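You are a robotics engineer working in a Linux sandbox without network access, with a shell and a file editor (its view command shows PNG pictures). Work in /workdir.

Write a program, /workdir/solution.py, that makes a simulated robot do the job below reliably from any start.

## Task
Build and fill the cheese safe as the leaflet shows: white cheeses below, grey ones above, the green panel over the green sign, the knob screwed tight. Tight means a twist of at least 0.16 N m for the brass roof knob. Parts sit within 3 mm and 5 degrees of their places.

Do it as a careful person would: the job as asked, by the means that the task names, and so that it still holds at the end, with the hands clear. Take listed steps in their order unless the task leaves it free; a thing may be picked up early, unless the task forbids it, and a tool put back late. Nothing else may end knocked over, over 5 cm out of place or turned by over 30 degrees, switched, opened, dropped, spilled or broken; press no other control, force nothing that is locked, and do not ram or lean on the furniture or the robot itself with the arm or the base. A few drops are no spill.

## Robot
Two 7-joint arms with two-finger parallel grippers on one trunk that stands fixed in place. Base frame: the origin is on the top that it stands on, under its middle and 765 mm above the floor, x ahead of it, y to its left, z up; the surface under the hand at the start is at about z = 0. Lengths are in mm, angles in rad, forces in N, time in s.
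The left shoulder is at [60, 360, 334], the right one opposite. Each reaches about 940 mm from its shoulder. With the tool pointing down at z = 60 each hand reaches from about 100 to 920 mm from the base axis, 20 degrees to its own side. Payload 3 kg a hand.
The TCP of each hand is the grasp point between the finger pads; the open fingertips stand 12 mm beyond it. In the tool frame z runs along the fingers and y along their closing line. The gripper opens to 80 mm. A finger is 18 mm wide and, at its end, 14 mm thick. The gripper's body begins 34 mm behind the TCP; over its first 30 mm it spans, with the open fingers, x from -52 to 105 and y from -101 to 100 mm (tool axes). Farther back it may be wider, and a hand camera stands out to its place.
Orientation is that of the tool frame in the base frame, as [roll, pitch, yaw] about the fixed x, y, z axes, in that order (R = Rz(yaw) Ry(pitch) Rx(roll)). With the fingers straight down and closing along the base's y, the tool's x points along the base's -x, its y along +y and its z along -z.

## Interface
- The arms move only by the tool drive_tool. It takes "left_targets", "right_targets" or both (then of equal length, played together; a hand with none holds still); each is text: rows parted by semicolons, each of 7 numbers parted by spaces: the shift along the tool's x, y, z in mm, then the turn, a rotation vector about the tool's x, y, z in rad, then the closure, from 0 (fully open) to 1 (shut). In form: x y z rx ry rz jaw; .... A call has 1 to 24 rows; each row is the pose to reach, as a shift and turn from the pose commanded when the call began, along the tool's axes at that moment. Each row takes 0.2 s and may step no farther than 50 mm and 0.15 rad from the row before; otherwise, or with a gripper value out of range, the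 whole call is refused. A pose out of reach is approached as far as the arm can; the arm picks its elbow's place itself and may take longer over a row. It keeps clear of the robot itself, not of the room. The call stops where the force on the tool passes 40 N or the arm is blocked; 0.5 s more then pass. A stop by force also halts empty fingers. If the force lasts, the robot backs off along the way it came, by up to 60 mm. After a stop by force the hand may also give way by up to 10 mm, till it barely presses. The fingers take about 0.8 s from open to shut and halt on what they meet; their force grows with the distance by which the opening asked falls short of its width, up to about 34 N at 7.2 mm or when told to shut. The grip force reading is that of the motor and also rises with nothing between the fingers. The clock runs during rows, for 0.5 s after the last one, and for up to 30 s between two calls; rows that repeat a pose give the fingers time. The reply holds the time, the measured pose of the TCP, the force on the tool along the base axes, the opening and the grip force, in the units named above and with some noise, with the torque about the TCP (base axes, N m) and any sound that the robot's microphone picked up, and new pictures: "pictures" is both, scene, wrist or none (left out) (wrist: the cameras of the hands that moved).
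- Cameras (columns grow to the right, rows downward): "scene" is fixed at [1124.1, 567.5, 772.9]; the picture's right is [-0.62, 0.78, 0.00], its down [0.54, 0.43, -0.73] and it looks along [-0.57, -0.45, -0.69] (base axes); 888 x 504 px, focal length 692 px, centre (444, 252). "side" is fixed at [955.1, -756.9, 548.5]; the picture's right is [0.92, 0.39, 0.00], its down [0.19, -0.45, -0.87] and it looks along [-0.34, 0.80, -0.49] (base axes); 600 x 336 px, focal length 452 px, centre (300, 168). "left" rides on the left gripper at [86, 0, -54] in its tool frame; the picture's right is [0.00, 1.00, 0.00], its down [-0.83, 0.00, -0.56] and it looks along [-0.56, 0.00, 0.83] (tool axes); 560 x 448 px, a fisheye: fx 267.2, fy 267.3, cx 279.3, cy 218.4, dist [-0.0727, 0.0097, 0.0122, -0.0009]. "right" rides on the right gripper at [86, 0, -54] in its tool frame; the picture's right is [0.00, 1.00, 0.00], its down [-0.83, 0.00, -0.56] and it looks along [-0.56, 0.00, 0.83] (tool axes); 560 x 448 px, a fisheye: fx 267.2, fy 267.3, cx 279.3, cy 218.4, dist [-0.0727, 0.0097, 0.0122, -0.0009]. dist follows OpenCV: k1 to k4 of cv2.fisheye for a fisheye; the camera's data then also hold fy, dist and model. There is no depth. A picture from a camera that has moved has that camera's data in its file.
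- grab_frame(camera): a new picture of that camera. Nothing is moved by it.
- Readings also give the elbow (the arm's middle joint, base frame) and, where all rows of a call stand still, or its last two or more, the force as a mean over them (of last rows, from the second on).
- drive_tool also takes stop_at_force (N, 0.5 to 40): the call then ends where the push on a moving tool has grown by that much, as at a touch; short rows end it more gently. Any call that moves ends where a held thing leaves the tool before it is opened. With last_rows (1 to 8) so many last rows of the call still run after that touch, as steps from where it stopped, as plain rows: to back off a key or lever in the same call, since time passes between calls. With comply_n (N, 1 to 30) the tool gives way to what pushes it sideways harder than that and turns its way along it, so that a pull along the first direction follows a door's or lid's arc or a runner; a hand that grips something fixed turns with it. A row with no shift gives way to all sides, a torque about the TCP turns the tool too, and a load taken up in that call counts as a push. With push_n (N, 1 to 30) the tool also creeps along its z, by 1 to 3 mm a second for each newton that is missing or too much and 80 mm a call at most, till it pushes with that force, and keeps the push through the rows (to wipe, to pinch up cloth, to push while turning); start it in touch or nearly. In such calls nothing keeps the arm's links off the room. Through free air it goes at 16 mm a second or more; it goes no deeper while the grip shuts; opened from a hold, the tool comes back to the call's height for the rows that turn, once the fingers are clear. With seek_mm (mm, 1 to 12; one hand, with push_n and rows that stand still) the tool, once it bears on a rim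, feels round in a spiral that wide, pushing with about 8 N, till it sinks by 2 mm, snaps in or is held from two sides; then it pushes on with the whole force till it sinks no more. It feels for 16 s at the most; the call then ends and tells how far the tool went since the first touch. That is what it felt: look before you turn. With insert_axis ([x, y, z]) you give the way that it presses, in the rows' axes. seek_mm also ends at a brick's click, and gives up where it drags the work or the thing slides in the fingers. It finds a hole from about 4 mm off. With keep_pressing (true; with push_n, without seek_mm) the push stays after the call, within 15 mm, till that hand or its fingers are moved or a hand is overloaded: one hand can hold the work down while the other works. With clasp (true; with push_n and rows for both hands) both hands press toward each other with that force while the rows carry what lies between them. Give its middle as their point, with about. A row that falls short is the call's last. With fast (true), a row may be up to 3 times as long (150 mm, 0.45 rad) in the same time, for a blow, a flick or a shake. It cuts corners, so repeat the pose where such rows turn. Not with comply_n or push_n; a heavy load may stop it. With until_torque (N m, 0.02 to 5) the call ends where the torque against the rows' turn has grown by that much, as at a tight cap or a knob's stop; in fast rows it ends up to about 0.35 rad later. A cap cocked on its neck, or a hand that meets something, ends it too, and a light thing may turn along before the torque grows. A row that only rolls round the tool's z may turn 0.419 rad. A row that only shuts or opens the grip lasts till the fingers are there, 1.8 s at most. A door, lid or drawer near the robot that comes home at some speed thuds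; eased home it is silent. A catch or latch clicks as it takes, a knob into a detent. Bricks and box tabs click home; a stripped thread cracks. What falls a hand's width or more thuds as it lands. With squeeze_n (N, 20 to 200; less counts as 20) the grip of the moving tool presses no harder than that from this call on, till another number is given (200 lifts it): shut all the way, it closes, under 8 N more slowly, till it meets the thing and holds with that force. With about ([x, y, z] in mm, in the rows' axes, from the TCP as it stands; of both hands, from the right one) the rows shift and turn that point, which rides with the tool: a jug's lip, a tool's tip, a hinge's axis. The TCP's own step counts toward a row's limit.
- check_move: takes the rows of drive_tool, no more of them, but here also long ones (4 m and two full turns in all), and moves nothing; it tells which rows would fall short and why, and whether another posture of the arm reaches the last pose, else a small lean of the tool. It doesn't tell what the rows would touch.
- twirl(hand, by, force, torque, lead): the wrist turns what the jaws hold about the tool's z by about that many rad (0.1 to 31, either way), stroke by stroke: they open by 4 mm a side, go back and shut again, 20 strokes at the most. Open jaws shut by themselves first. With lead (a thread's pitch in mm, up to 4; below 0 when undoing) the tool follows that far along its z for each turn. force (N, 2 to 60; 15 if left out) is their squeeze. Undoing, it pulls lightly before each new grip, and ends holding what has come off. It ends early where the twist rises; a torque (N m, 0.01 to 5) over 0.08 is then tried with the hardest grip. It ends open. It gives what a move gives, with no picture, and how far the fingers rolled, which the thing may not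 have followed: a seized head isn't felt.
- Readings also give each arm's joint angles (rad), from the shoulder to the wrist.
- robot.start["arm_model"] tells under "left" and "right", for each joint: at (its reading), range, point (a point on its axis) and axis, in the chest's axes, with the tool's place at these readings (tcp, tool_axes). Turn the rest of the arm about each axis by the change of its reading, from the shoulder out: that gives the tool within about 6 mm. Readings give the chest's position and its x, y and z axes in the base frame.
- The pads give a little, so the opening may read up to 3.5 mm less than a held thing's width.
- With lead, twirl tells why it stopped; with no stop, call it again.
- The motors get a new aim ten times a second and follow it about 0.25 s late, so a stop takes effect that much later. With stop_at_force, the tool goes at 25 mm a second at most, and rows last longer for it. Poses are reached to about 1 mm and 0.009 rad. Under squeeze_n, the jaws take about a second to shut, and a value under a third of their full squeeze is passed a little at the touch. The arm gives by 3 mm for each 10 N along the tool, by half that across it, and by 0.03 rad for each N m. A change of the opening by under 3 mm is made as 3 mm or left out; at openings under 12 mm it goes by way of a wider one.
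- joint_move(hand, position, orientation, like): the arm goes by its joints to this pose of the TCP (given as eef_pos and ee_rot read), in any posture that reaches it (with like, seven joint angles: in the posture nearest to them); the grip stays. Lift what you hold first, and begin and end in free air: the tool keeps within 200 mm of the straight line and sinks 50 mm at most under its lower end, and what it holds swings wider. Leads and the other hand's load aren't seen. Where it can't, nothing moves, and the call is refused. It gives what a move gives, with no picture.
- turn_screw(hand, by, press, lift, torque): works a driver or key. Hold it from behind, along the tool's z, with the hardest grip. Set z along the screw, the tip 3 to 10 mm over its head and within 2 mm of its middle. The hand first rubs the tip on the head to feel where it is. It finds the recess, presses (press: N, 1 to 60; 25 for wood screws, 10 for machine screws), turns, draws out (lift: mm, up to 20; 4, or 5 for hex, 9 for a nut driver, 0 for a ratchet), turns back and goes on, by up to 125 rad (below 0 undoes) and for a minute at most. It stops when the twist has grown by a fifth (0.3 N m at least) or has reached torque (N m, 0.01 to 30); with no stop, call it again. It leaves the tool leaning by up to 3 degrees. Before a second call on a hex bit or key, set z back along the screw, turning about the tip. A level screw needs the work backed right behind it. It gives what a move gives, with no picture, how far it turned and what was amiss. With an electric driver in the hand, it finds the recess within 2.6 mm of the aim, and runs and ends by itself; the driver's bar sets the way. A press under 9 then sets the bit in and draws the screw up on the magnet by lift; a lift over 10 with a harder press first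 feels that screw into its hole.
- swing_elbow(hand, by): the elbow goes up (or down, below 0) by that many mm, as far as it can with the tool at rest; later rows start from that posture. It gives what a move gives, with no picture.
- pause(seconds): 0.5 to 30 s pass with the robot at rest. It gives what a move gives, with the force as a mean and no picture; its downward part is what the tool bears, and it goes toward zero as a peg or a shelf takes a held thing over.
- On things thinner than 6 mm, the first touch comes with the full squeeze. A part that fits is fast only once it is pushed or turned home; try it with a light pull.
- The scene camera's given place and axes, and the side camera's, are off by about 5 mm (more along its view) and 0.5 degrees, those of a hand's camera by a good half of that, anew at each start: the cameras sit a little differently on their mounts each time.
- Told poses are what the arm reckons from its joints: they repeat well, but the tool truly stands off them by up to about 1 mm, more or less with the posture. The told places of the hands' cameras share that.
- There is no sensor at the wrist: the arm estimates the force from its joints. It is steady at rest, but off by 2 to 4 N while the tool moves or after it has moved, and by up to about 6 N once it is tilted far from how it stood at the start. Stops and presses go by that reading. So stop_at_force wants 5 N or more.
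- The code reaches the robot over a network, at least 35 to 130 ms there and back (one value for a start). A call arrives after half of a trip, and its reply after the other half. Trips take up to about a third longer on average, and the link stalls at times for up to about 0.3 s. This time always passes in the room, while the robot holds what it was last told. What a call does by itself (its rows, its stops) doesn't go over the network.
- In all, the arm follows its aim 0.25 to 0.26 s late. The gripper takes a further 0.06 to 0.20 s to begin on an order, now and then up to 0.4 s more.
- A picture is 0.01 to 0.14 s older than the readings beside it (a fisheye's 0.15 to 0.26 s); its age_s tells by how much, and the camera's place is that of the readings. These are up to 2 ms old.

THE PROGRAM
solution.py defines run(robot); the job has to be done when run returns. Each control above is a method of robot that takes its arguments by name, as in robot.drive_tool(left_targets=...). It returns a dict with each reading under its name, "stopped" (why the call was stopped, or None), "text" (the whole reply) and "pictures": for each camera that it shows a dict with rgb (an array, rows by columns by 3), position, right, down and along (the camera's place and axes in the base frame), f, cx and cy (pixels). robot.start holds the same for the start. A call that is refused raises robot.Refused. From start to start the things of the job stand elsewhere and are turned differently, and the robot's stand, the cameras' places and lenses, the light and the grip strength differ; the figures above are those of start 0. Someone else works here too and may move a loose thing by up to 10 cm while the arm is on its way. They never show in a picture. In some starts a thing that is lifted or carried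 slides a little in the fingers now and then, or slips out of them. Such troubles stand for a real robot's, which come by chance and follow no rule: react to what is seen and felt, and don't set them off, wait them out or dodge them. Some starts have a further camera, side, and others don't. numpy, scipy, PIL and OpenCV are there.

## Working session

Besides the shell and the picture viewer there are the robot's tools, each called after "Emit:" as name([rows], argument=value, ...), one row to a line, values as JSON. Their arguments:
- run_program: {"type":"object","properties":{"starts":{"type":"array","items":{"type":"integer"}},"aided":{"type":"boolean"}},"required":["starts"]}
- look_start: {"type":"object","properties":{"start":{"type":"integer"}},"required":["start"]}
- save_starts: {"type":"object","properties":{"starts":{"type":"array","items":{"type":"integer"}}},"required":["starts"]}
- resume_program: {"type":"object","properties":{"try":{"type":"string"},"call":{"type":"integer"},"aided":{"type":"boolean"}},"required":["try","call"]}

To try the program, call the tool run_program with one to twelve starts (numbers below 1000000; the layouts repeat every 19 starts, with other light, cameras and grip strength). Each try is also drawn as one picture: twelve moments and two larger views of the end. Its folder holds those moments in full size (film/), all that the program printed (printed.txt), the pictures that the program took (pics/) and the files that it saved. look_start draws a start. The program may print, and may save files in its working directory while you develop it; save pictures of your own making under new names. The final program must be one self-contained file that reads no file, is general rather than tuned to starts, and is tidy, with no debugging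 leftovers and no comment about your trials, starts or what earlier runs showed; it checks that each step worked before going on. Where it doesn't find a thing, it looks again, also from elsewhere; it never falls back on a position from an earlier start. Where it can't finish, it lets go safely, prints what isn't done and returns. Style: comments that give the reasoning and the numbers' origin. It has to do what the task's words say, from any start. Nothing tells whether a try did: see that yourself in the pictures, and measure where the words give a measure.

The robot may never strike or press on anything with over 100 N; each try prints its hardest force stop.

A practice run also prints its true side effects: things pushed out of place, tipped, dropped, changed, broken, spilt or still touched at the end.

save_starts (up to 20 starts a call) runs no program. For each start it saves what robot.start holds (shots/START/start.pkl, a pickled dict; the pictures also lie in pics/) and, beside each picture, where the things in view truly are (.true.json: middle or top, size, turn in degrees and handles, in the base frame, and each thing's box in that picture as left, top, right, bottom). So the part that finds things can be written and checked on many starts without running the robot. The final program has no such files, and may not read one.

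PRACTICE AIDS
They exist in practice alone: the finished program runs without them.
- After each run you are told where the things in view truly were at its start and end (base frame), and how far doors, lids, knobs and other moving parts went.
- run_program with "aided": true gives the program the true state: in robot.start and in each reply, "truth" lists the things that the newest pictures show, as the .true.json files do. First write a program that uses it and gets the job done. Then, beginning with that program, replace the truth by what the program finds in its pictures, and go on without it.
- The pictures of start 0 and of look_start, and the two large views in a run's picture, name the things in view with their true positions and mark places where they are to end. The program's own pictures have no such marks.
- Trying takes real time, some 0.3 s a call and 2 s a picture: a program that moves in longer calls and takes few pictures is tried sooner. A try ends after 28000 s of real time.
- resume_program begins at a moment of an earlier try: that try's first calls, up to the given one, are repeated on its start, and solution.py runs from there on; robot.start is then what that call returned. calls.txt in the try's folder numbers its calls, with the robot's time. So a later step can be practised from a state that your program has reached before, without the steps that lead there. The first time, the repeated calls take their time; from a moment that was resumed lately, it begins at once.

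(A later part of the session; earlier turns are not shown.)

View /workdir/tmp/g0.png

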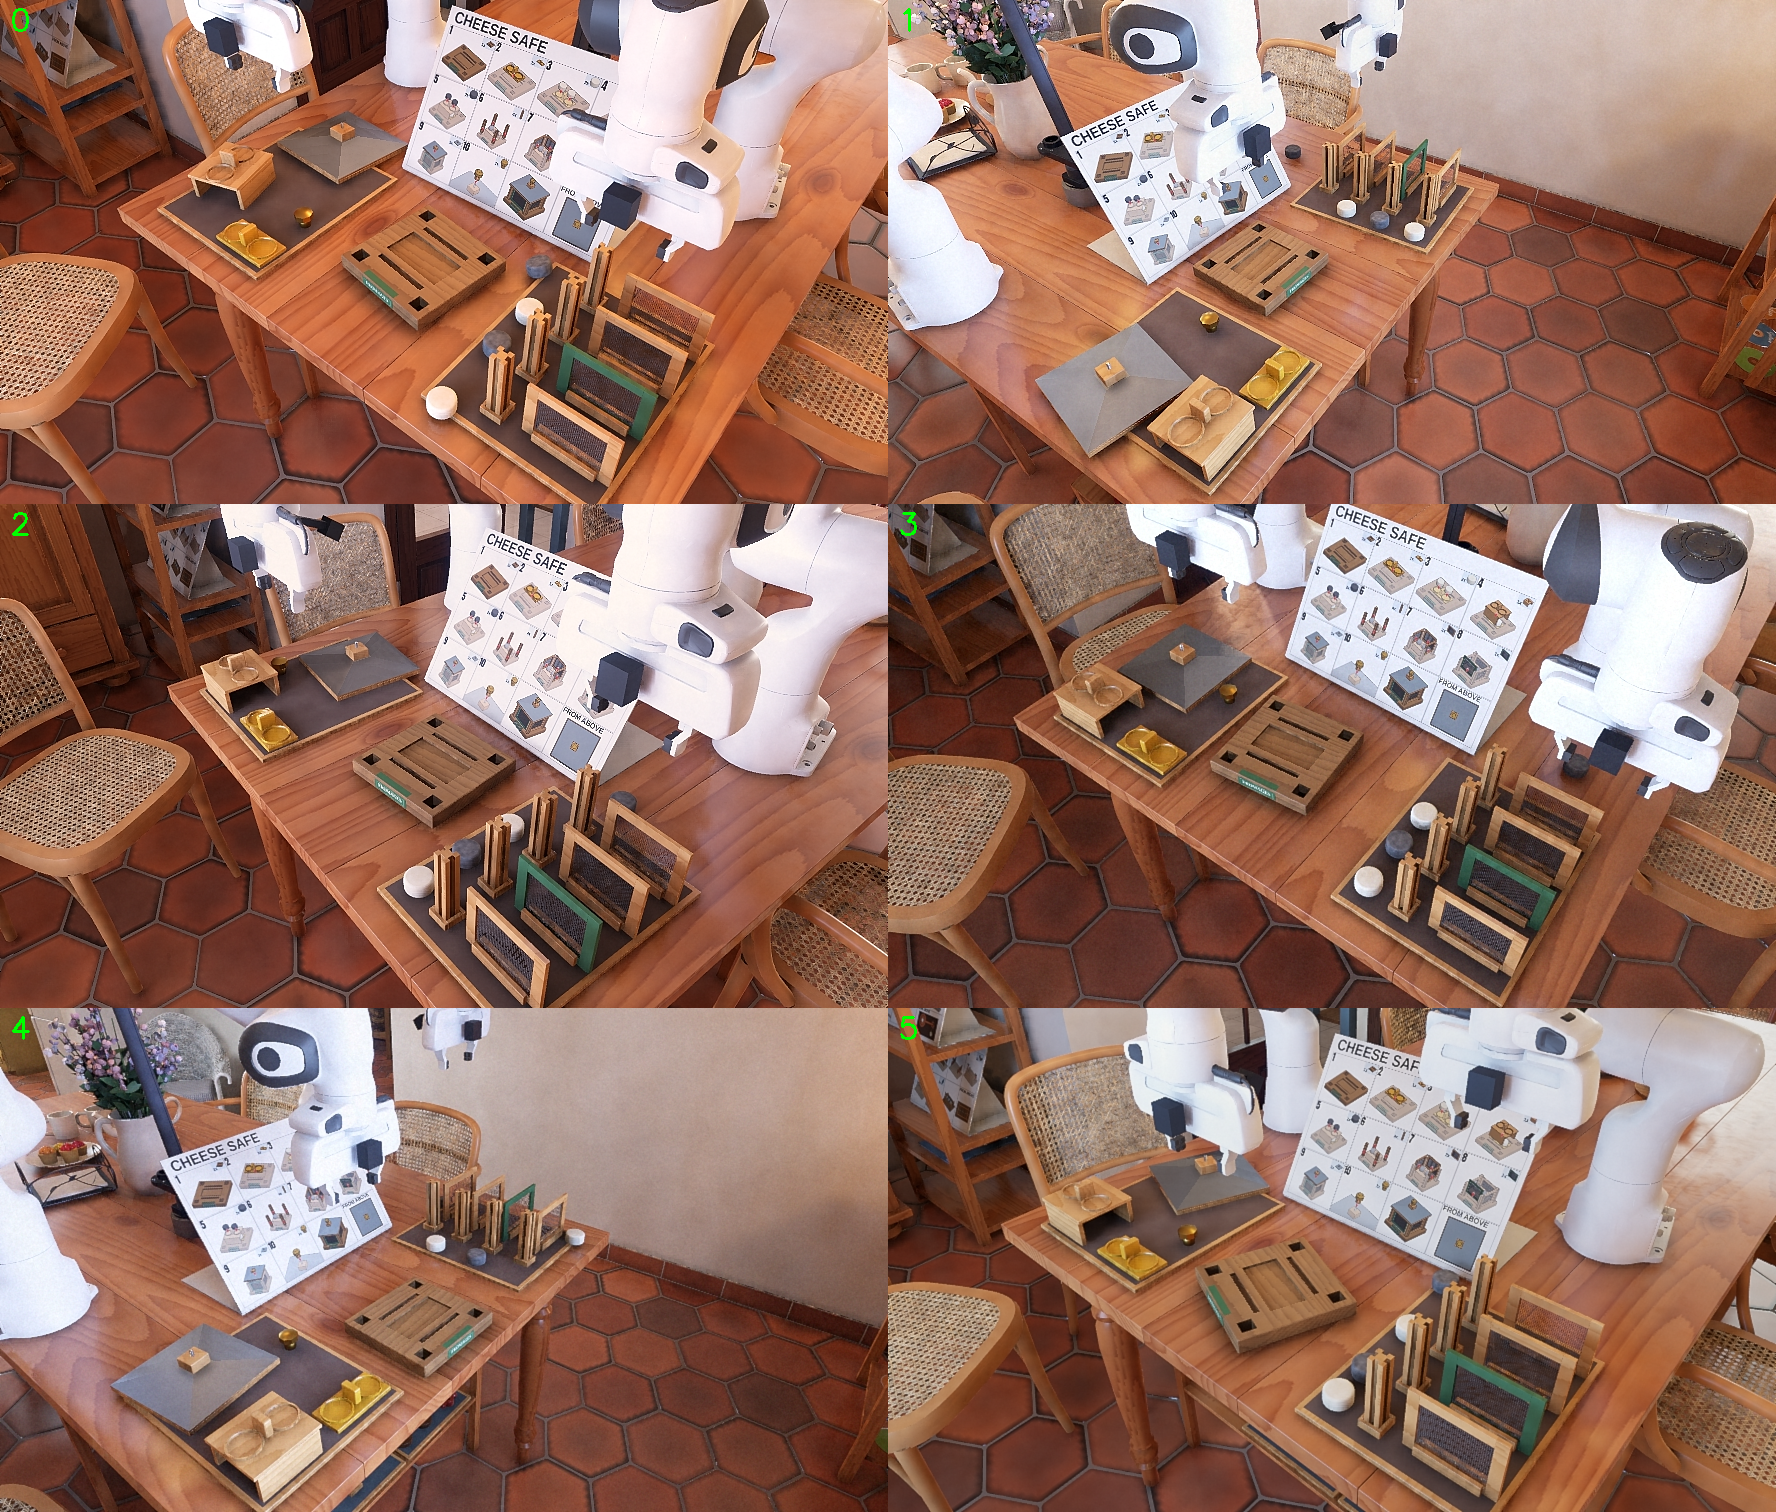

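View /workdir/tmp/g1.png

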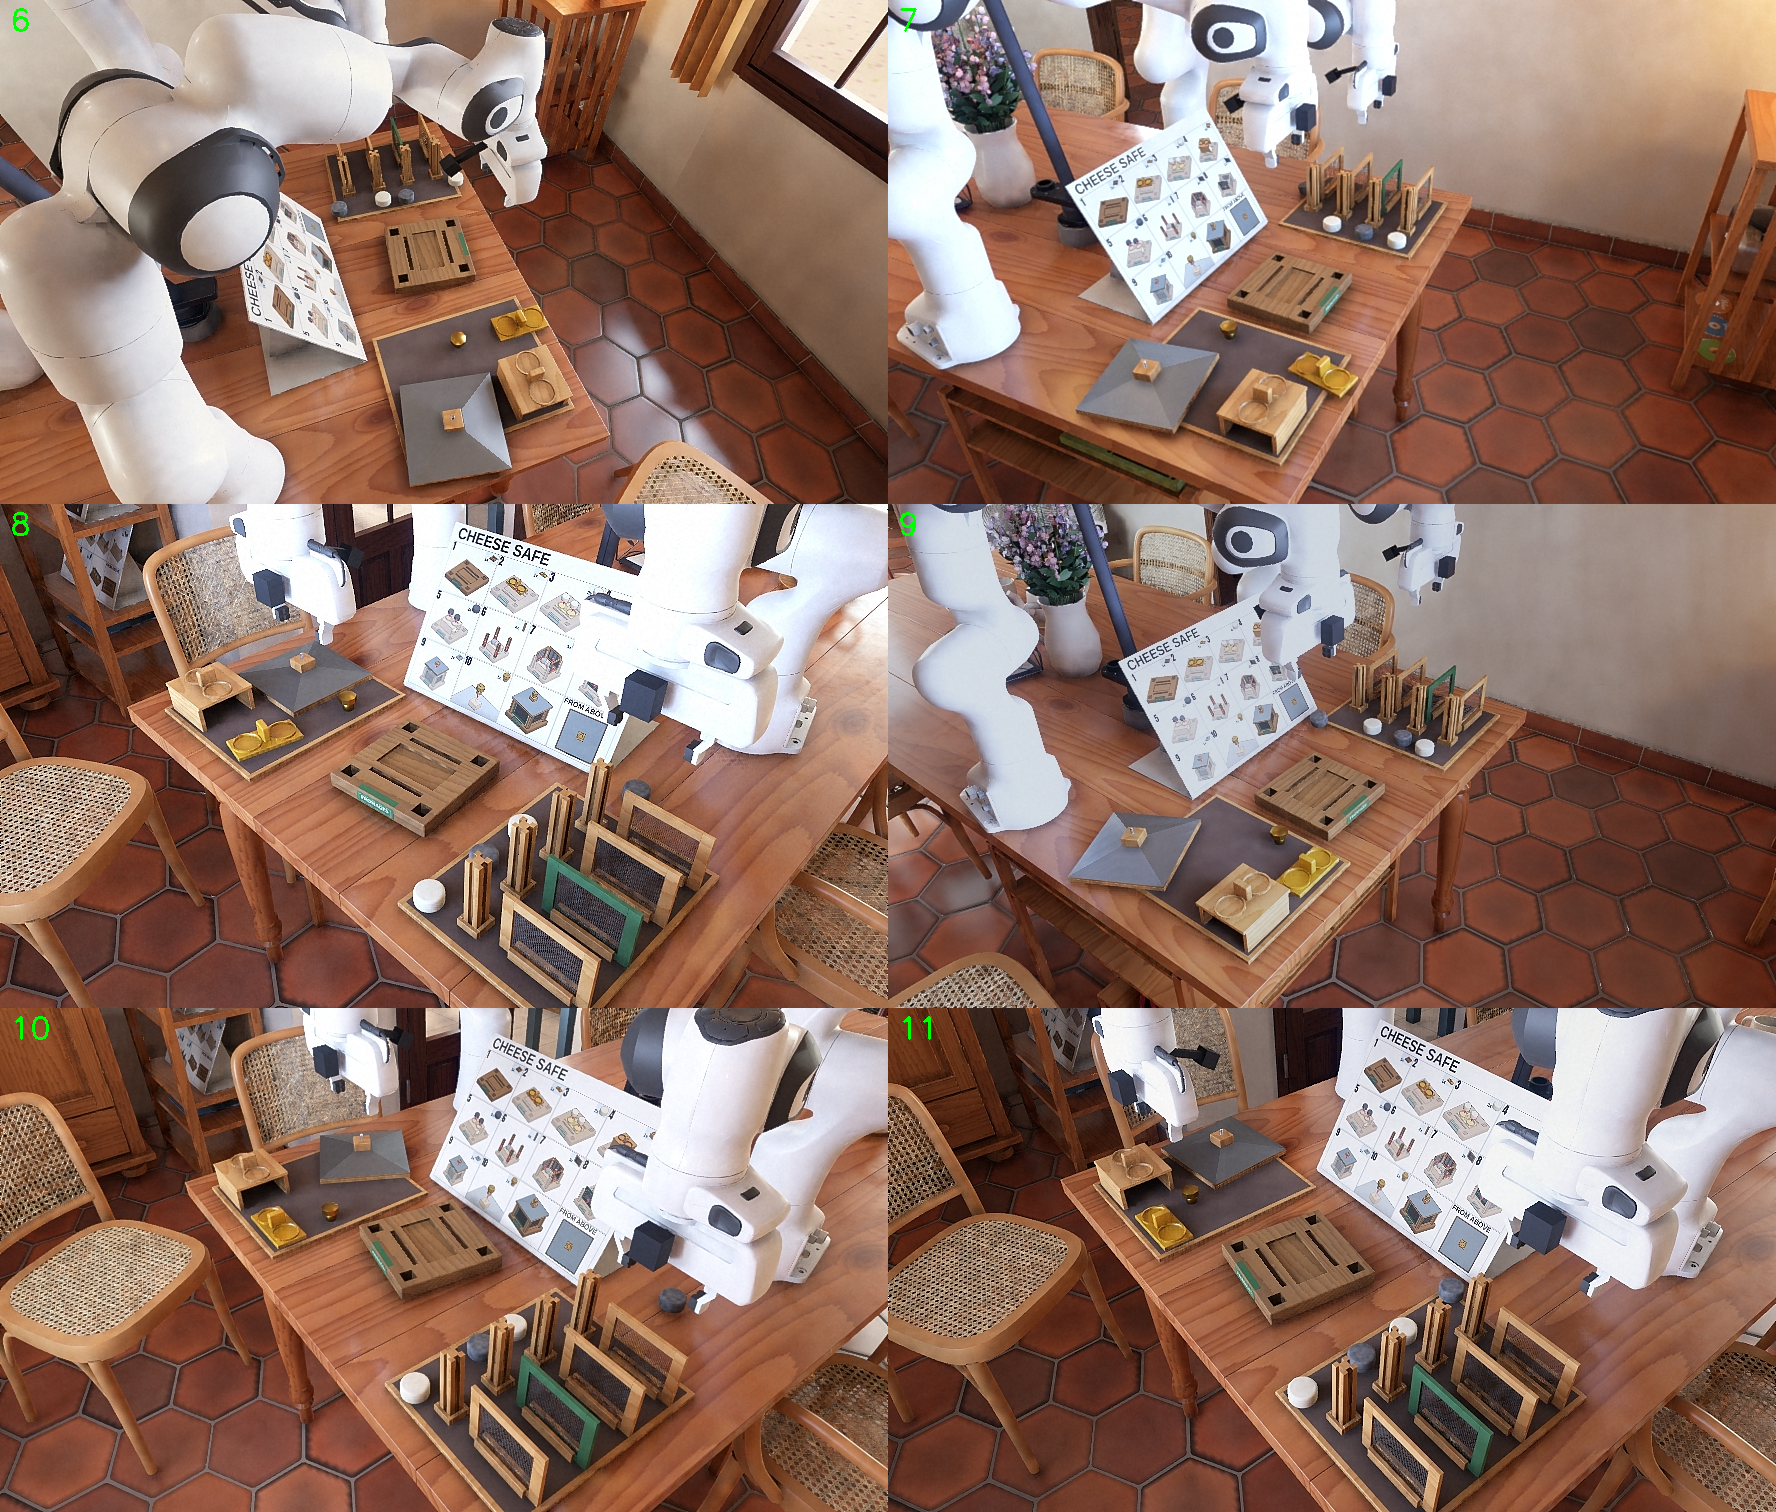

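View /workdir/tmp/g2.png

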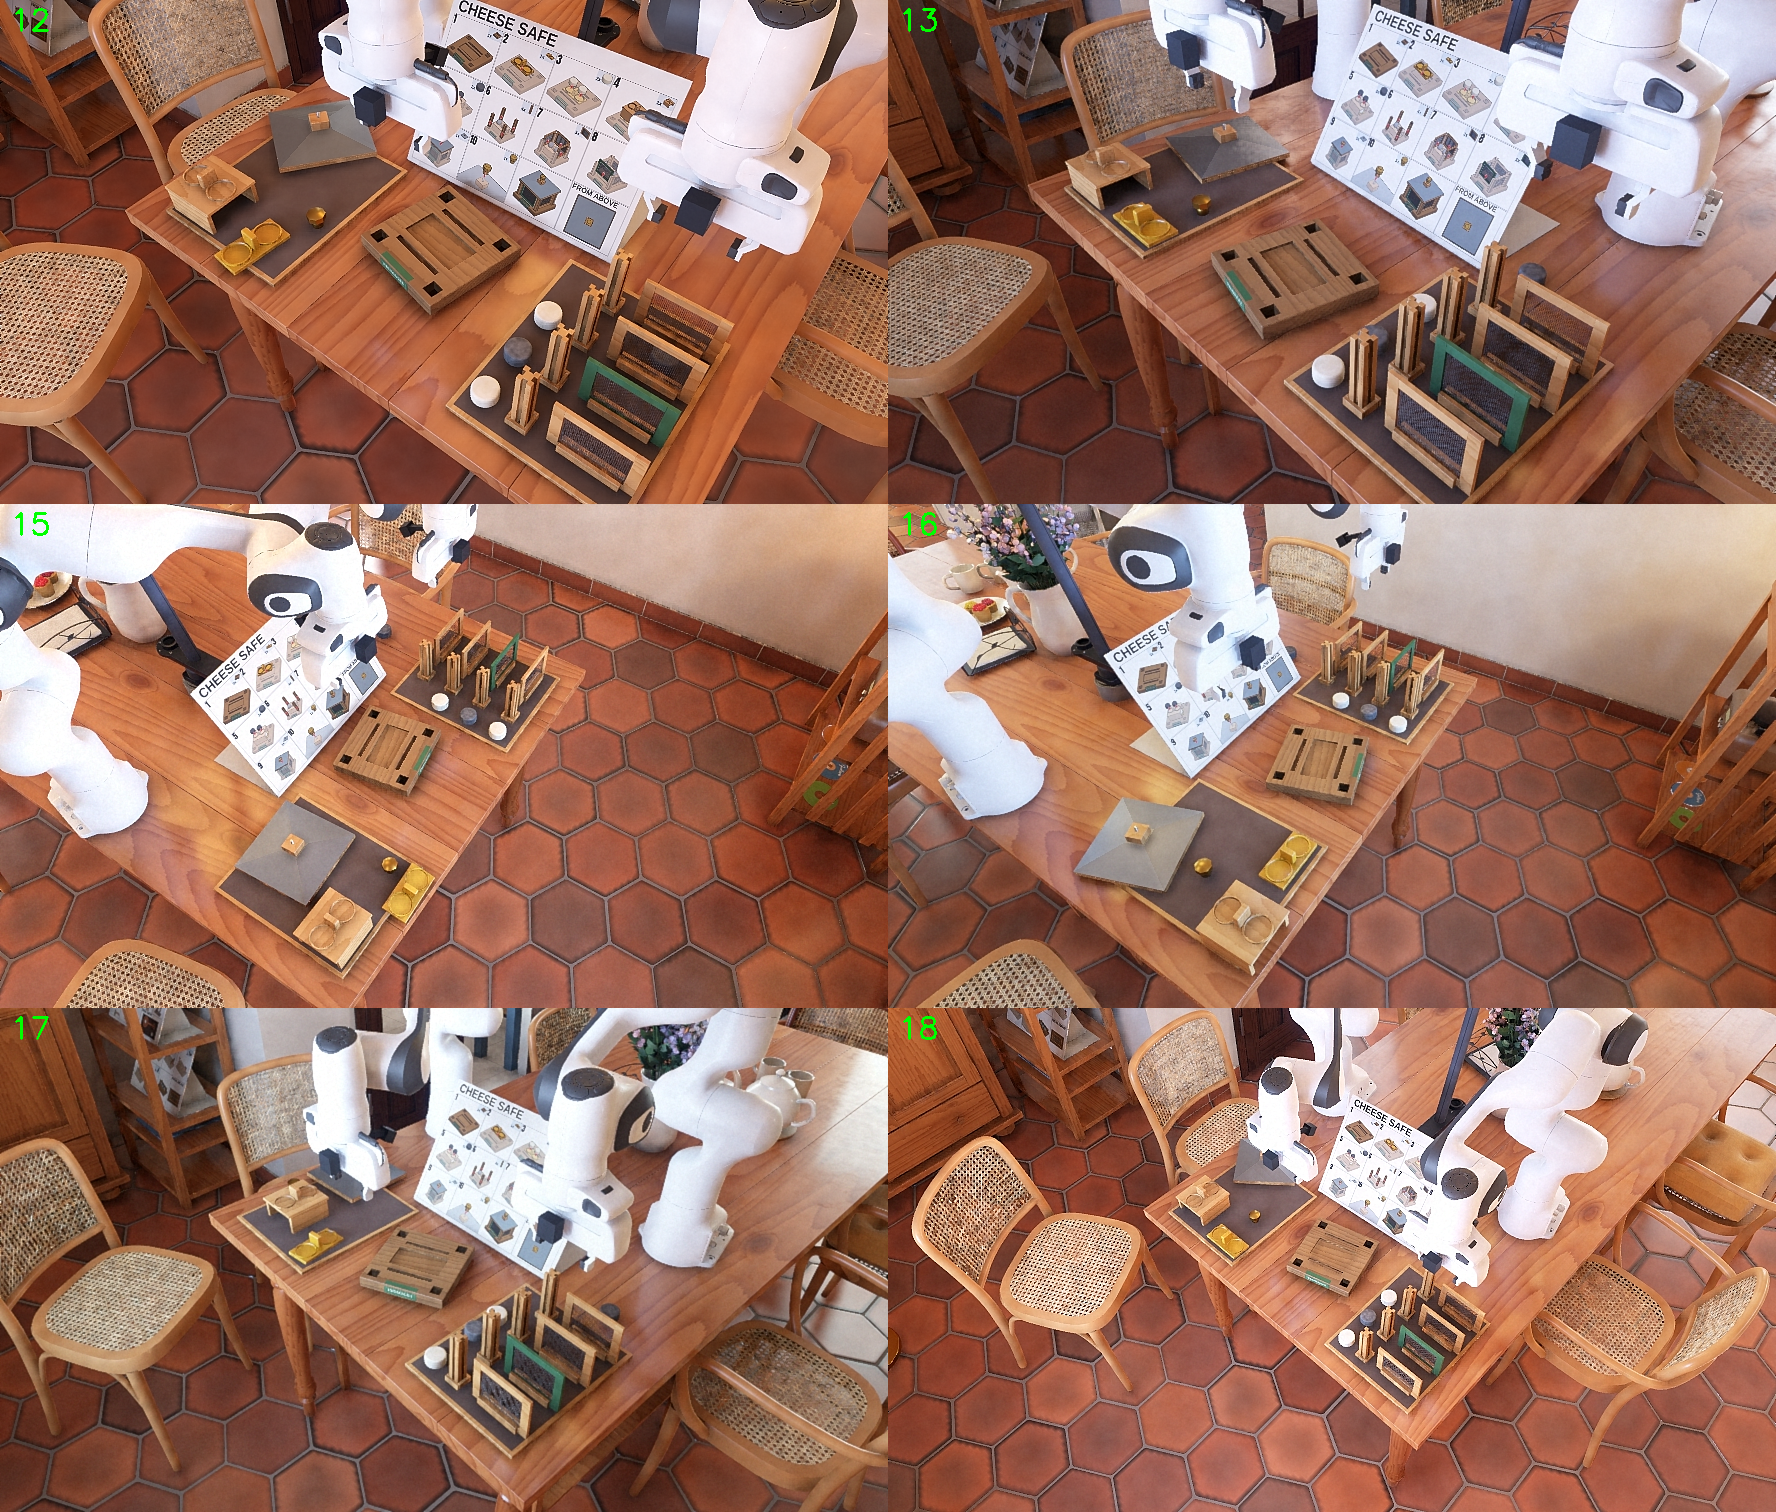

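```bash
mkdir -p /workdir/dev && cd /workdir/dev && cat > xlib.py <<'E'
import numpy as np, cv2, pickle, time
from scipy.spatial.transform import Rotation as Rot
np.set_printoptions(precision=2, suppress=True, linewidth=170)
def Rz(a): return Rot.from_rotvec([0,0,a]).as_matrix()
def Ry(a): return Rot.from_rotvec([0,a,0]).as_matrix()
def Rx(a): return Rot.from_rotvec([a,0,0]).as_matrix()
D=np.radians
def down(psi=0,pitch=0,roll=0):
    return Rz(psi)@np.diag([-1.,1,-1])@Ry(pitch)@Rx(roll)
CAMP=np.array([86,0,-54.]); CAMA=np.array([-0.5634,0,0.8262])
class X:
    def __init__(s,robot):
        s.r=robot; s.last=robot.start; s.jaw={'left':0.,'right':0.}; s.shots=[]
        for h in s.jaw: s.jaw[h]=0. if s.last[h+'_opening']>78 else 1.
        s.truth={}
    def pose(s,h):
        return np.array(s.last[h+'_eef_pos'],float), Rot.from_euler('xyz',s.last[h+'_ee_rot']).as_matrix()
    def upd(s,r):
        s.last={**s.last,**r}; return r
    def rows(s,h,p,R,step=45,astep=0.14,jaw=None,hold=0):
        p0,R0=s.pose(h)
        d=R0.T@(np.array(p,float)-p0); rv=Rot.from_matrix(R0.T@R).as_rotvec()
        n=int(max(1,np.ceil(np.linalg.norm(d)/step),np.ceil(np.linalg.norm(rv)/astep)))
        j=s.jaw[h] if jaw is None else jaw
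        return [list(d*k/n)+list(rv*k/n)+[j] for k in list(range(1,n+1))+[n]*hold]
    def move(s,h,p,R=None,step=45,astep=0.14,jaw=None,hold=0,**kw):
        if R is None: R=s.pose(h)[1]
        if jaw is not None: s.jaw[h]=jaw
        while True:
            rows=s.rows(h,p,R,step,astep,hold=hold)
            txt='; '.join(' '.join('%.4f'%v for v in r) for r in rows[:24])
            r=s.upd(s.r.drive_tool(**{h+'_targets':txt},**kw))
            if r['stopped']: print('STOPPED',r['stopped'])
            if len(rows)<=24 or r['stopped']: break
        p1,R1=s.pose(h)
        print(h,'t=%.1f'%r['clock'],'err',p1-np.array(p),np.degrees(Rot.from_matrix(R1@R.T).as_rotvec()),'F',r[h+'_wrist_force'],'open',r[h+'_opening'],r[h+'_finger_force'])
        return r
    def grip(s,h,jaw,**kw):
        s.jaw[h]=jaw
        r=s.upd(s.r.drive_tool(**{h+'_targets':'0 0 0 0 0 0 %.4f'%jaw},**kw))
        print(h,'t=%.1f'%r['clock'],'grip',jaw,r[h+'_opening'],r[h+'_finger_force'],'F',r[h+'_wrist_force'])
        return r
    def snap(s,cam,tag=''):
        r=s.r.grab_frame(camera=cam)
        pic=r['pictures'][cam]
        s.shots.append(dict(tag=tag,cam=cam,pic=pic,read={k:v for k,v in {**s.last,**r}.items() if k not in('pictures',)}))
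        return pic
    def look(s,h,pt,dist,R,tag=''):
        p=np.array(pt,float)-R@(CAMP+CAMA*dist)
        s.move(h,p,R,hold=1); return s.snap(h,tag)
    def save(s,name='shots.pkl'):
        pickle.dump(s.shots,open(name,'wb'))
E
cat > e1.py <<'E'
def run(robot):
    x=X(robot)
    print(robot.start['truth'])
    for t in range(1):
        r=robot.grab_frame(camera='right'); print(r.keys()); print(r['text'])
    x.move('left',[450,450,330],down(0))
    # leaflet
    x.move('right',[600,-50,300],down(D(150),D(-10)))
    x.move('right',[560,0,280],down(D(180),D(-10)))
    print(x.last['text'])
    x.move('right',[330,0,330],down(D(180),D(15)),hold=1)
    x.snap('right','leaflet')
    x.move('right',[500,0,250],down(D(180),0))
    B=[538,58,28]
    for psi in (180,90,0,-80):
        x.look('right',B,230,down(D(psi-9)),'base')
    for psi in (0,90):
        x.look('right',B,170,down(D(psi-9),D(-25)),'base')
    x.move('right',[600,-100,250],down(0))
    for name,pt in (('dish',[674,-198,25]),('shelf',[590,-337,70]),('roof',[380,-273,50]),('knob',[565,-165,25])):
        for psi in (0,90):
            x.look('right',pt,190,down(D(psi)),name)
        x.move('right',x.pose('right')[0]+[0,0,60],down(0))
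    x.move('right',[500,-350,300],down(0))
    x.snap('scene'); x.snap('side')
    for psi in (0,-90,90):
        x.look('left',[605,306,110],180,down(D(psi)),'post')
    x.look('left',[605,410,100],190,down(D(0)),'panel')
    x.look('left',[605,306,123],120,down(D(0),D(-30)),'post')
    x.save()
E
cat xlib.py e1.py > ../solution.py
```

```text
(no output)
```

Emit:
run_program(starts=[0], aided=true)

```text
start 0: the program ran to its end; ended at 82 s after 53 calls; force stops 0; side effects: none; picture: runs/002_start0/film.png
truly, at the start (base frame, mm): cheese safe base middle [538.0, 58.0, 14.0], turned 81.0 degrees; goat cheese dish middle [674.0, -198.0, 26.0], turned 89.0 degrees; cheese safe shelf middle [590.0, -337.0, 48.0], turned 15.0 degrees; white goat cheese middle [727.0, 245.0, 19.0], turned -154.0 degrees; white goat cheese middle [524.0, 248.0, 19.0], turned 89.0 degrees; ash goat cheese middle [604.0, 246.0, 19.0], turned 89.0 degrees; ash goat cheese middle [433.0, 206.0, 17.0], turned -44.0 degrees; grooved corner post middle [685.0, 304.0, 66.0], turned 89.0 degrees; grooved corner post middle [605.0, 306.0, 66.0], turned 89.0 degrees; grooved corner post middle [525.0, 308.0, 66.0], turned 89.0 degrees; grooved corner post middle [445.0, 310.0, 66.0], turned 89.0 degrees; plain gauze panel middle [447.0, 413.0, 55.0], turned 89.0 degrees; plain gauze panel middle [527.0, 412.0, 55.0], turned 89.0 degrees; plain gauze panel middle [687.0, 408.0, 55.0], turned 89.0 degrees; green gauze panel middle [607.0, 410.0, 55.0], turned 89.0 degrees; cheese safe roof middle [380.0, -273.0, 35.0], turned -4.0 degrees
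truly, at the end (base frame, mm): cheese safe base middle [538.0, 58.0, 14.0], turned 81.0 degrees; goat cheese dish middle [674.0, -198.0, 26.0], turned 89.0 degrees; cheese safe shelf middle [590.0, -337.0, 48.0], turned 15.0 degrees; white goat cheese middle [727.0, 245.0, 19.0], turned -154.0 degrees; white goat cheese middle [524.0, 248.0, 19.0], turned 89.0 degrees; ash goat cheese middle [604.0, 246.0, 19.0], turned 89.0 degrees; ash goat cheese middle [433.0, 206.0, 17.0], turned -44.0 degrees; grooved corner post middle [685.0, 304.0, 66.0], turned 89.0 degrees; grooved corner post middle [605.0, 306.0, 66.0], turned 89.0 degrees; grooved corner post middle [525.0, 308.0, 66.0], turned 89.0 degrees; grooved corner post middle [445.0, 310.0, 66.0], turned 89.0 degrees; plain gauze panel middle [447.0, 413.0, 55.0], turned 89.0 degrees; plain gauze panel middle [527.0, 412.0, 55.0], turned 89.0 degrees; plain gauze panel middle [687.0, 408.0, 55.0], turned 89.0 degrees; green gauze panel middle [607.0, 410.0, 55.0], turned 89.0 degrees; cheese safe roof middle [380.0, -273.0, 35.0], turned -4.0 degrees
2]
chest position: [0.1, -0.0, 334.1]
chest axes: [[1.0, 0.0, 0.0], [0.0, 1.0, 0.0], [0.0, 0.0, 1.0]]
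right t=9.9 err [ 0.1  1.3 -0.7] [ 0.03 -0.07 -0.39] F [-1.1, -2.5, 0.2] open 80.1 0.2
right t=11.7 err [ 0.4 -0.5  0.1] [-0.21 -0.11  0.11] F [-1.4, -0.2, 1.3] open 80.1 0.1
right t=13.0 err [-0.75  0.92  0.27] [0.15 0.38 0.23] F [-0.2, -1.1, 0.3] open 80.1 0.0
right t=16.3 err [-0.18  0.25 -0.43] [-0.04 -0.26 -0.29] F [1.5, -1.3, 0.5] open 80.1 0.1
right t=19.6 err [-0.05 -0.22  0.07] [ 0.05  0.11 -0.09] F [-0.2, -1.1, 0.5] open 80.1 0.1
right t=22.4 err [-0.14  0.02  0.27] [0.11 0.04 0.27] F [0.0, -0.1, 1.2] open 80.1 0.1
right t=25.4 err [ 0.14 -0.   -0.22] [-0.   -0.21 -0.07] F [0.1, 0.2, 1.0] open 80.1 0.0
right t=28.9 err [-0.1  -0.76  0.48] [-0.09 -0.07 -0.05] F [-0.7, -0.7, 1.0] open 80.1 0.0
right t=31.7 err [ 0.   1.2 -0.2] [-0.32  0.11  0.03] F [0.1, 1.2, 0.4] open 80.1 0.0
right t=33.3 err [ 0.25 -0.2  -0.68] [ 0.21 -0.   -0.09] F [-0.4, -0.5, 0.7] open 80.1 0.1
right t=36.6 err [-0.3   0.65 -0.08] [-0.11 -0.09  0.1 ] F [0.5, -0.2, -0.3] open 80.1 0.0
right t=39.6 err [ 0.5 -0.7  0.2] [ 0.21  0.11 -0.32] F [-2.2, -1.5, -0.5] open 80.1 0.0
right t=41.2 err [ 0.05 -1.   -0.18] [ 0.21 -0.   -0.09] F [0.7, 0.0, 0.6] open 80.1 0.0
right t=44.5 err [-0.1   1.15  0.72] [-0.23  0.09  0.27] F [0.1, -1.8, 1.4] open 80.1 0.1
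right t=47.5 err [ 0.2 -0.4  0.1] [ 0.03 -0.23 -0.03] F [1.0, 1.1, 0.9] open 80.1 0.0
right t=49.5 err [-0.35 -0.8  -0.18] [0.09 0.17 0.09] F [-0.9, 0.4, 0.5] open 80.1 0.0
right t=52.7 err [-0.2   0.25 -0.08] [-0.17 -0.09 -0.01] F [-0.4, -1.7, -0.2] open 80.1 0.1
right t=55.8 err [0.5 0.4 0.6] [ 0.03 -0.23 -0.03] F [-1.0, -0.3, 0.8] open 80.1 0.0
right t=57.5 err [-0.95  0.   -1.18] [-0.09  0.29  0.09] F [0.5, 0.5, 1.9] open 80.1 0.1
right t=60.8 err [ 0.7  -0.25  0.02] [ 0.11 -0.09 -0.13] F [0.0, -1.0, 0.6] open 80.1 0.1
right t=63.8 err [-0.4 -0.1 -0.1] [ 0.21  0.11 -0.21] F [-0.1, -1.1, 1.1] open 80.1 0.1
right t=65.4 err [1.3 1.1 1.2] [-0.09 -0.17  0.38] F [0.6, -1.8, -0.6] open 80.1 0.0
left t=68.4 err [-0.59  0.7   1.18] [ 0.03 -0.11 -0.03] F [1.3, -0.2, -1.7] open 80.1 0.0
left t=71.6 err [-0.4   0.09 -0.82] [-0.29  0.03  0.3 ] F [0.9, -2.5, -2.4] open 80.1 0.1
left t=77.1 err [-0.3  -0.39 -0.42] [ 0.11  0.03 -0.18] F [0.4, 0.1, -1.1] open 80.1 0.0
left t=80.3 err [-0.25  0.5   0.62] [-0.09 -0.    0.09] F [0.7, -2.6, -1.0] open 80.1 0.1
left t=82.1 err [ 0.54 -0.3  -0.49] [ 0.08  0.21 -0.05] F [1.6, -0.4, -2.6] open 80.1 0.0
```

```bash
cd /workdir; ls runs/002_start0 runs/002_start0/*/ | head -120 | tr '\n' ' '; head -c 5500 runs/002_start0/printed.txt | tail -c 2700; head -5 runs/002_start0/calls.txt
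```

```text
runs/002_start0: calls.txt film film.png pics printed.txt shots.pkl solution.py  runs/002_start0/film/: 00_0s.png 01_7s.png 02_20s.png 03_25s.png 04_32s.png 05_40s.png 06_53s.png 07_61s.png 08_66s.png 09_72s.png 10_82s.png 11_82s.png  runs/002_start0/pics/: 000_left.json 000_left.png 000_right.json 000_right.png 000_scene.json 000_scene.png 000_side.json 000_side.png 001_right.json 001_right.png 007_right.json 007_right.png 011_right.json 011_right.png 013_right.json 013_right.png 016_right.json 016_right.png 018_right.json 018_right.png 021_right.json 021_right.png 023_right.json 023_right.png 027_right.json 027_right.png 029_right.json 029_right.png 033_right.json 033_right.png 035_right.json 035_right.png 039_right.json 039_right.png 042_right.json 042_right.png 045_right.json 045_right.png 048_right.json 048_right.png 051_scene.json 051_scene.png 052_side.json 052_side.png 054_left.json 054_left.png 057_left.json 057_left.png 060_left.json 060_left.png 062_left.json 062_left.png 065_left.json 065_left.png finger_force: 0.0
left_joint angles: [-0.127, -0.447, -0.093, 2.532, -0.047, 1.054, -0.188]
left_elbow: [-2.9, 360.0, 654.1]
right_eef_pos: [559.7, 0.4, 280.8]
right_ee_rot: [-3.141, 0.18, 0.002]
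right_wrist_force: [-0.4, -0.7, 0.2]
right_wrist_torque: [0.06, -0.09, 0.13]
right_opening: 80.1
right_finger_force: 0.1
right_joint angles: [0.161, 0.374, 0.497, 1.726, -0.072, 1.23, -2.473]
right_elbow: [234.1, -292.1, 602.1]
right joints allow a turn about the tool's z of: [4.712, -1.222]
chest position: [0.1, -0.0, 334.1]
chest axes: [[1.0, 0.0, 0.0], [0.0, 1.0, 0.0], [0.0, 0.0, 1.0]]
right t=9.9 err [ 0.1  1.3 -0.7] [ 0.03 -0.07 -0.39] F [-1.1, -2.5, 0.2] open 80.1 0.2
right t=11.7 err [ 0.4 -0.5  0.1] [-0.21 -0.11  0.11] F [-1.4, -0.2, 1.3] open 80.1 0.1
right t=13.0 err [-0.75  0.92  0.27] [0.15 0.38 0.23] F [-0.2, -1.1, 0.3] open 80.1 0.0
right t=16.3 err [-0.18  0.25 -0.43] [-0.04 -0.26 -0.29] F [1.5, -1.3, 0.5] open 80.1 0.1
right t=19.6 err [-0.05 -0.22  0.07] [ 0.05  0.11 -0.09] F [-0.2, -1.1, 0.5] open 80.1 0.1
right t=22.4 err [-0.14  0.02  0.27] [0.11 0.04 0.27] F [0.0, -0.1, 1.2] open 80.1 0.1
right t=25.4 err [ 0.14 -0.   -0.22] [-0.   -0.21 -0.07] F [0.1, 0.2, 1.0] open 80.1 0.0
right t=28.9 err [-0.1  -0.76  0.48] [-0.09 -0.07 -0.05] F [-0.7, -0.7, 1.0] open 80.1 0.0
right t=31.7 err [ 0.   1.2 -0.2] [-0.32  0.11  0.03] F [0.1, 1.2, 0.4] open 80.1 0.0
right t=33.3 err [ 0.25 -0.2  -0.68] [ 0.21 -0.   -0.09] F [-0.4, -0.5, 0.7] open 80.1 0.1
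right t=36.6 err [-0.3   0.65 -0.08] [-0.11 -0.09  0.1 ] F [0.5, -0.2, -0.3] open 80.1 0.0
right t=39.6 err [ 0.5 -0.7  0.2] [ 0.21  0.11 -0.32] F [-2.2, -1.5, -0.5] open 80.1 0.0
right t=41.2 err [ 0.05 -1.   -0.18] [ 0.21 -0.   -0.09] F [0.7, 0.0, 0.6] open 80.1 0.0
right t=44.5 err [-0.1   1.15  0.72] [-0.23  0.09  0.27] F [0.1, -1.8, 1.4] open 80.1 0.1
right t=47.5 err [ 0.2 -0.4  0.1] [ 0.03 -0.23 -0.03] F [1.0, 1.1, 0.9] open 80.1 0.0
right t=49.5 err [-0.35 -0.8  -0.18] [0.09 0.17 0.09] F [-0.9, 0.4, 0.5] open 80.1 0.0
right t=52.7 err [-0.2   0.25 -0.08] [-0.17 -0.09 -0.01] F [-0.4, -1.7, -0.2] open 80.1 0.1
right t=55.8 err [0.5 0.4 0.6] [ 0.03 -0.23 -0.03] F [-1.0, -0.3, 0.8] open 80.1 0.0
right t=57.5 err [-0.95  0.   -1.18] [-0.09  0.29  0.09] F [0.5, 0.5, 1.9] open 80.1 0.1
right t=60.8 err [ 0.7  -0.25  0.02] [ 0.11 -0.09 -0.13] F [0.0, -1.0, 0.6] open 80.1 0.1
right t=63.8 err [-0.4 -0.1 -0.1] [ 0.21  0.11 -0.21] F [-0.1, -1.1, 1.1] open 80.1 0.1
right t=65.4 err [1.3 1.1 1.2] [-0.09 -0.17  0.38] F [0.6, -1.8, -0.6] open 80.1 0.0
left t=68.4 err [-0.59  0.7   1.18] [ 0.03 -0.11 -0.03] F [1.3, -0.2, -1.7] open 80.1 0.0
left t=71.6 err [-0.4   0.09 -0.82] [-0.29  0.03  0.3 ] F [0.9, -2.5, -2.1 0.1 s grab_frame
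2 2.2 s drive_tool
3 6.6 s drive_tool
4 8.0 s drive_tool
5 9.9 s drive_tool
```

```bash
cd /workdir; cat > dev/mont.py <<'E'
import sys, cv2, numpy as np
def mont(ims,cols,scale=1,out='/workdir/tmp/m.png',labels=None):
    ims=[cv2.imread(i) if isinstance(i,str) else i for i in ims]
    ims=[cv2.resize(i,None,fx=scale,fy=scale,interpolation=cv2.INTER_CUBIC if scale>=1 else cv2.INTER_AREA) for i in ims]
    H=max(i.shape[0] for i in ims); W=max(i.shape[1] for i in ims)
    rows=(len(ims)+cols-1)//cols
    g=np.zeros((rows*H,cols*W,3),np.uint8)
    for k,i in enumerate(ims):
        if i.ndim==2: i=cv2.cvtColor(i,cv2.COLOR_GRAY2BGR)
        g[k//cols*H:k//cols*H+i.shape[0],k%cols*W:k%cols*W+i.shape[1]]=i
        if labels: cv2.putText(g,str(labels[k]),(k%cols*W+4,k//cols*H+16),0,.55,(0,255,0),2)
    cv2.imwrite(out,g)
if __name__=='__main__':
    import os
    fs=sys.argv[3:]
    mont(fs,int(sys.argv[1]),float(sys.argv[2]),labels=[os.path.basename(f)[:-4] for f in fs])
E
cd runs/002_start0/pics; python3 /workdir/dev/mont.py 3 1 007_right.png 011_right.png 013_right.png 016_right.png 018_right.png 021_right.png 023_right.png 027_right.png 029_right.png; cp /workdir/tmp/m.png /workdir/tmp/m1.png;  python3 /workdir/dev/mont.py 3 1 033_right.png 035_right.png 039_right.png 042_right.png 045_right.png 054_left.png 057_left.png 062_left.png 065_left.png
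```

```text
(no output)
```

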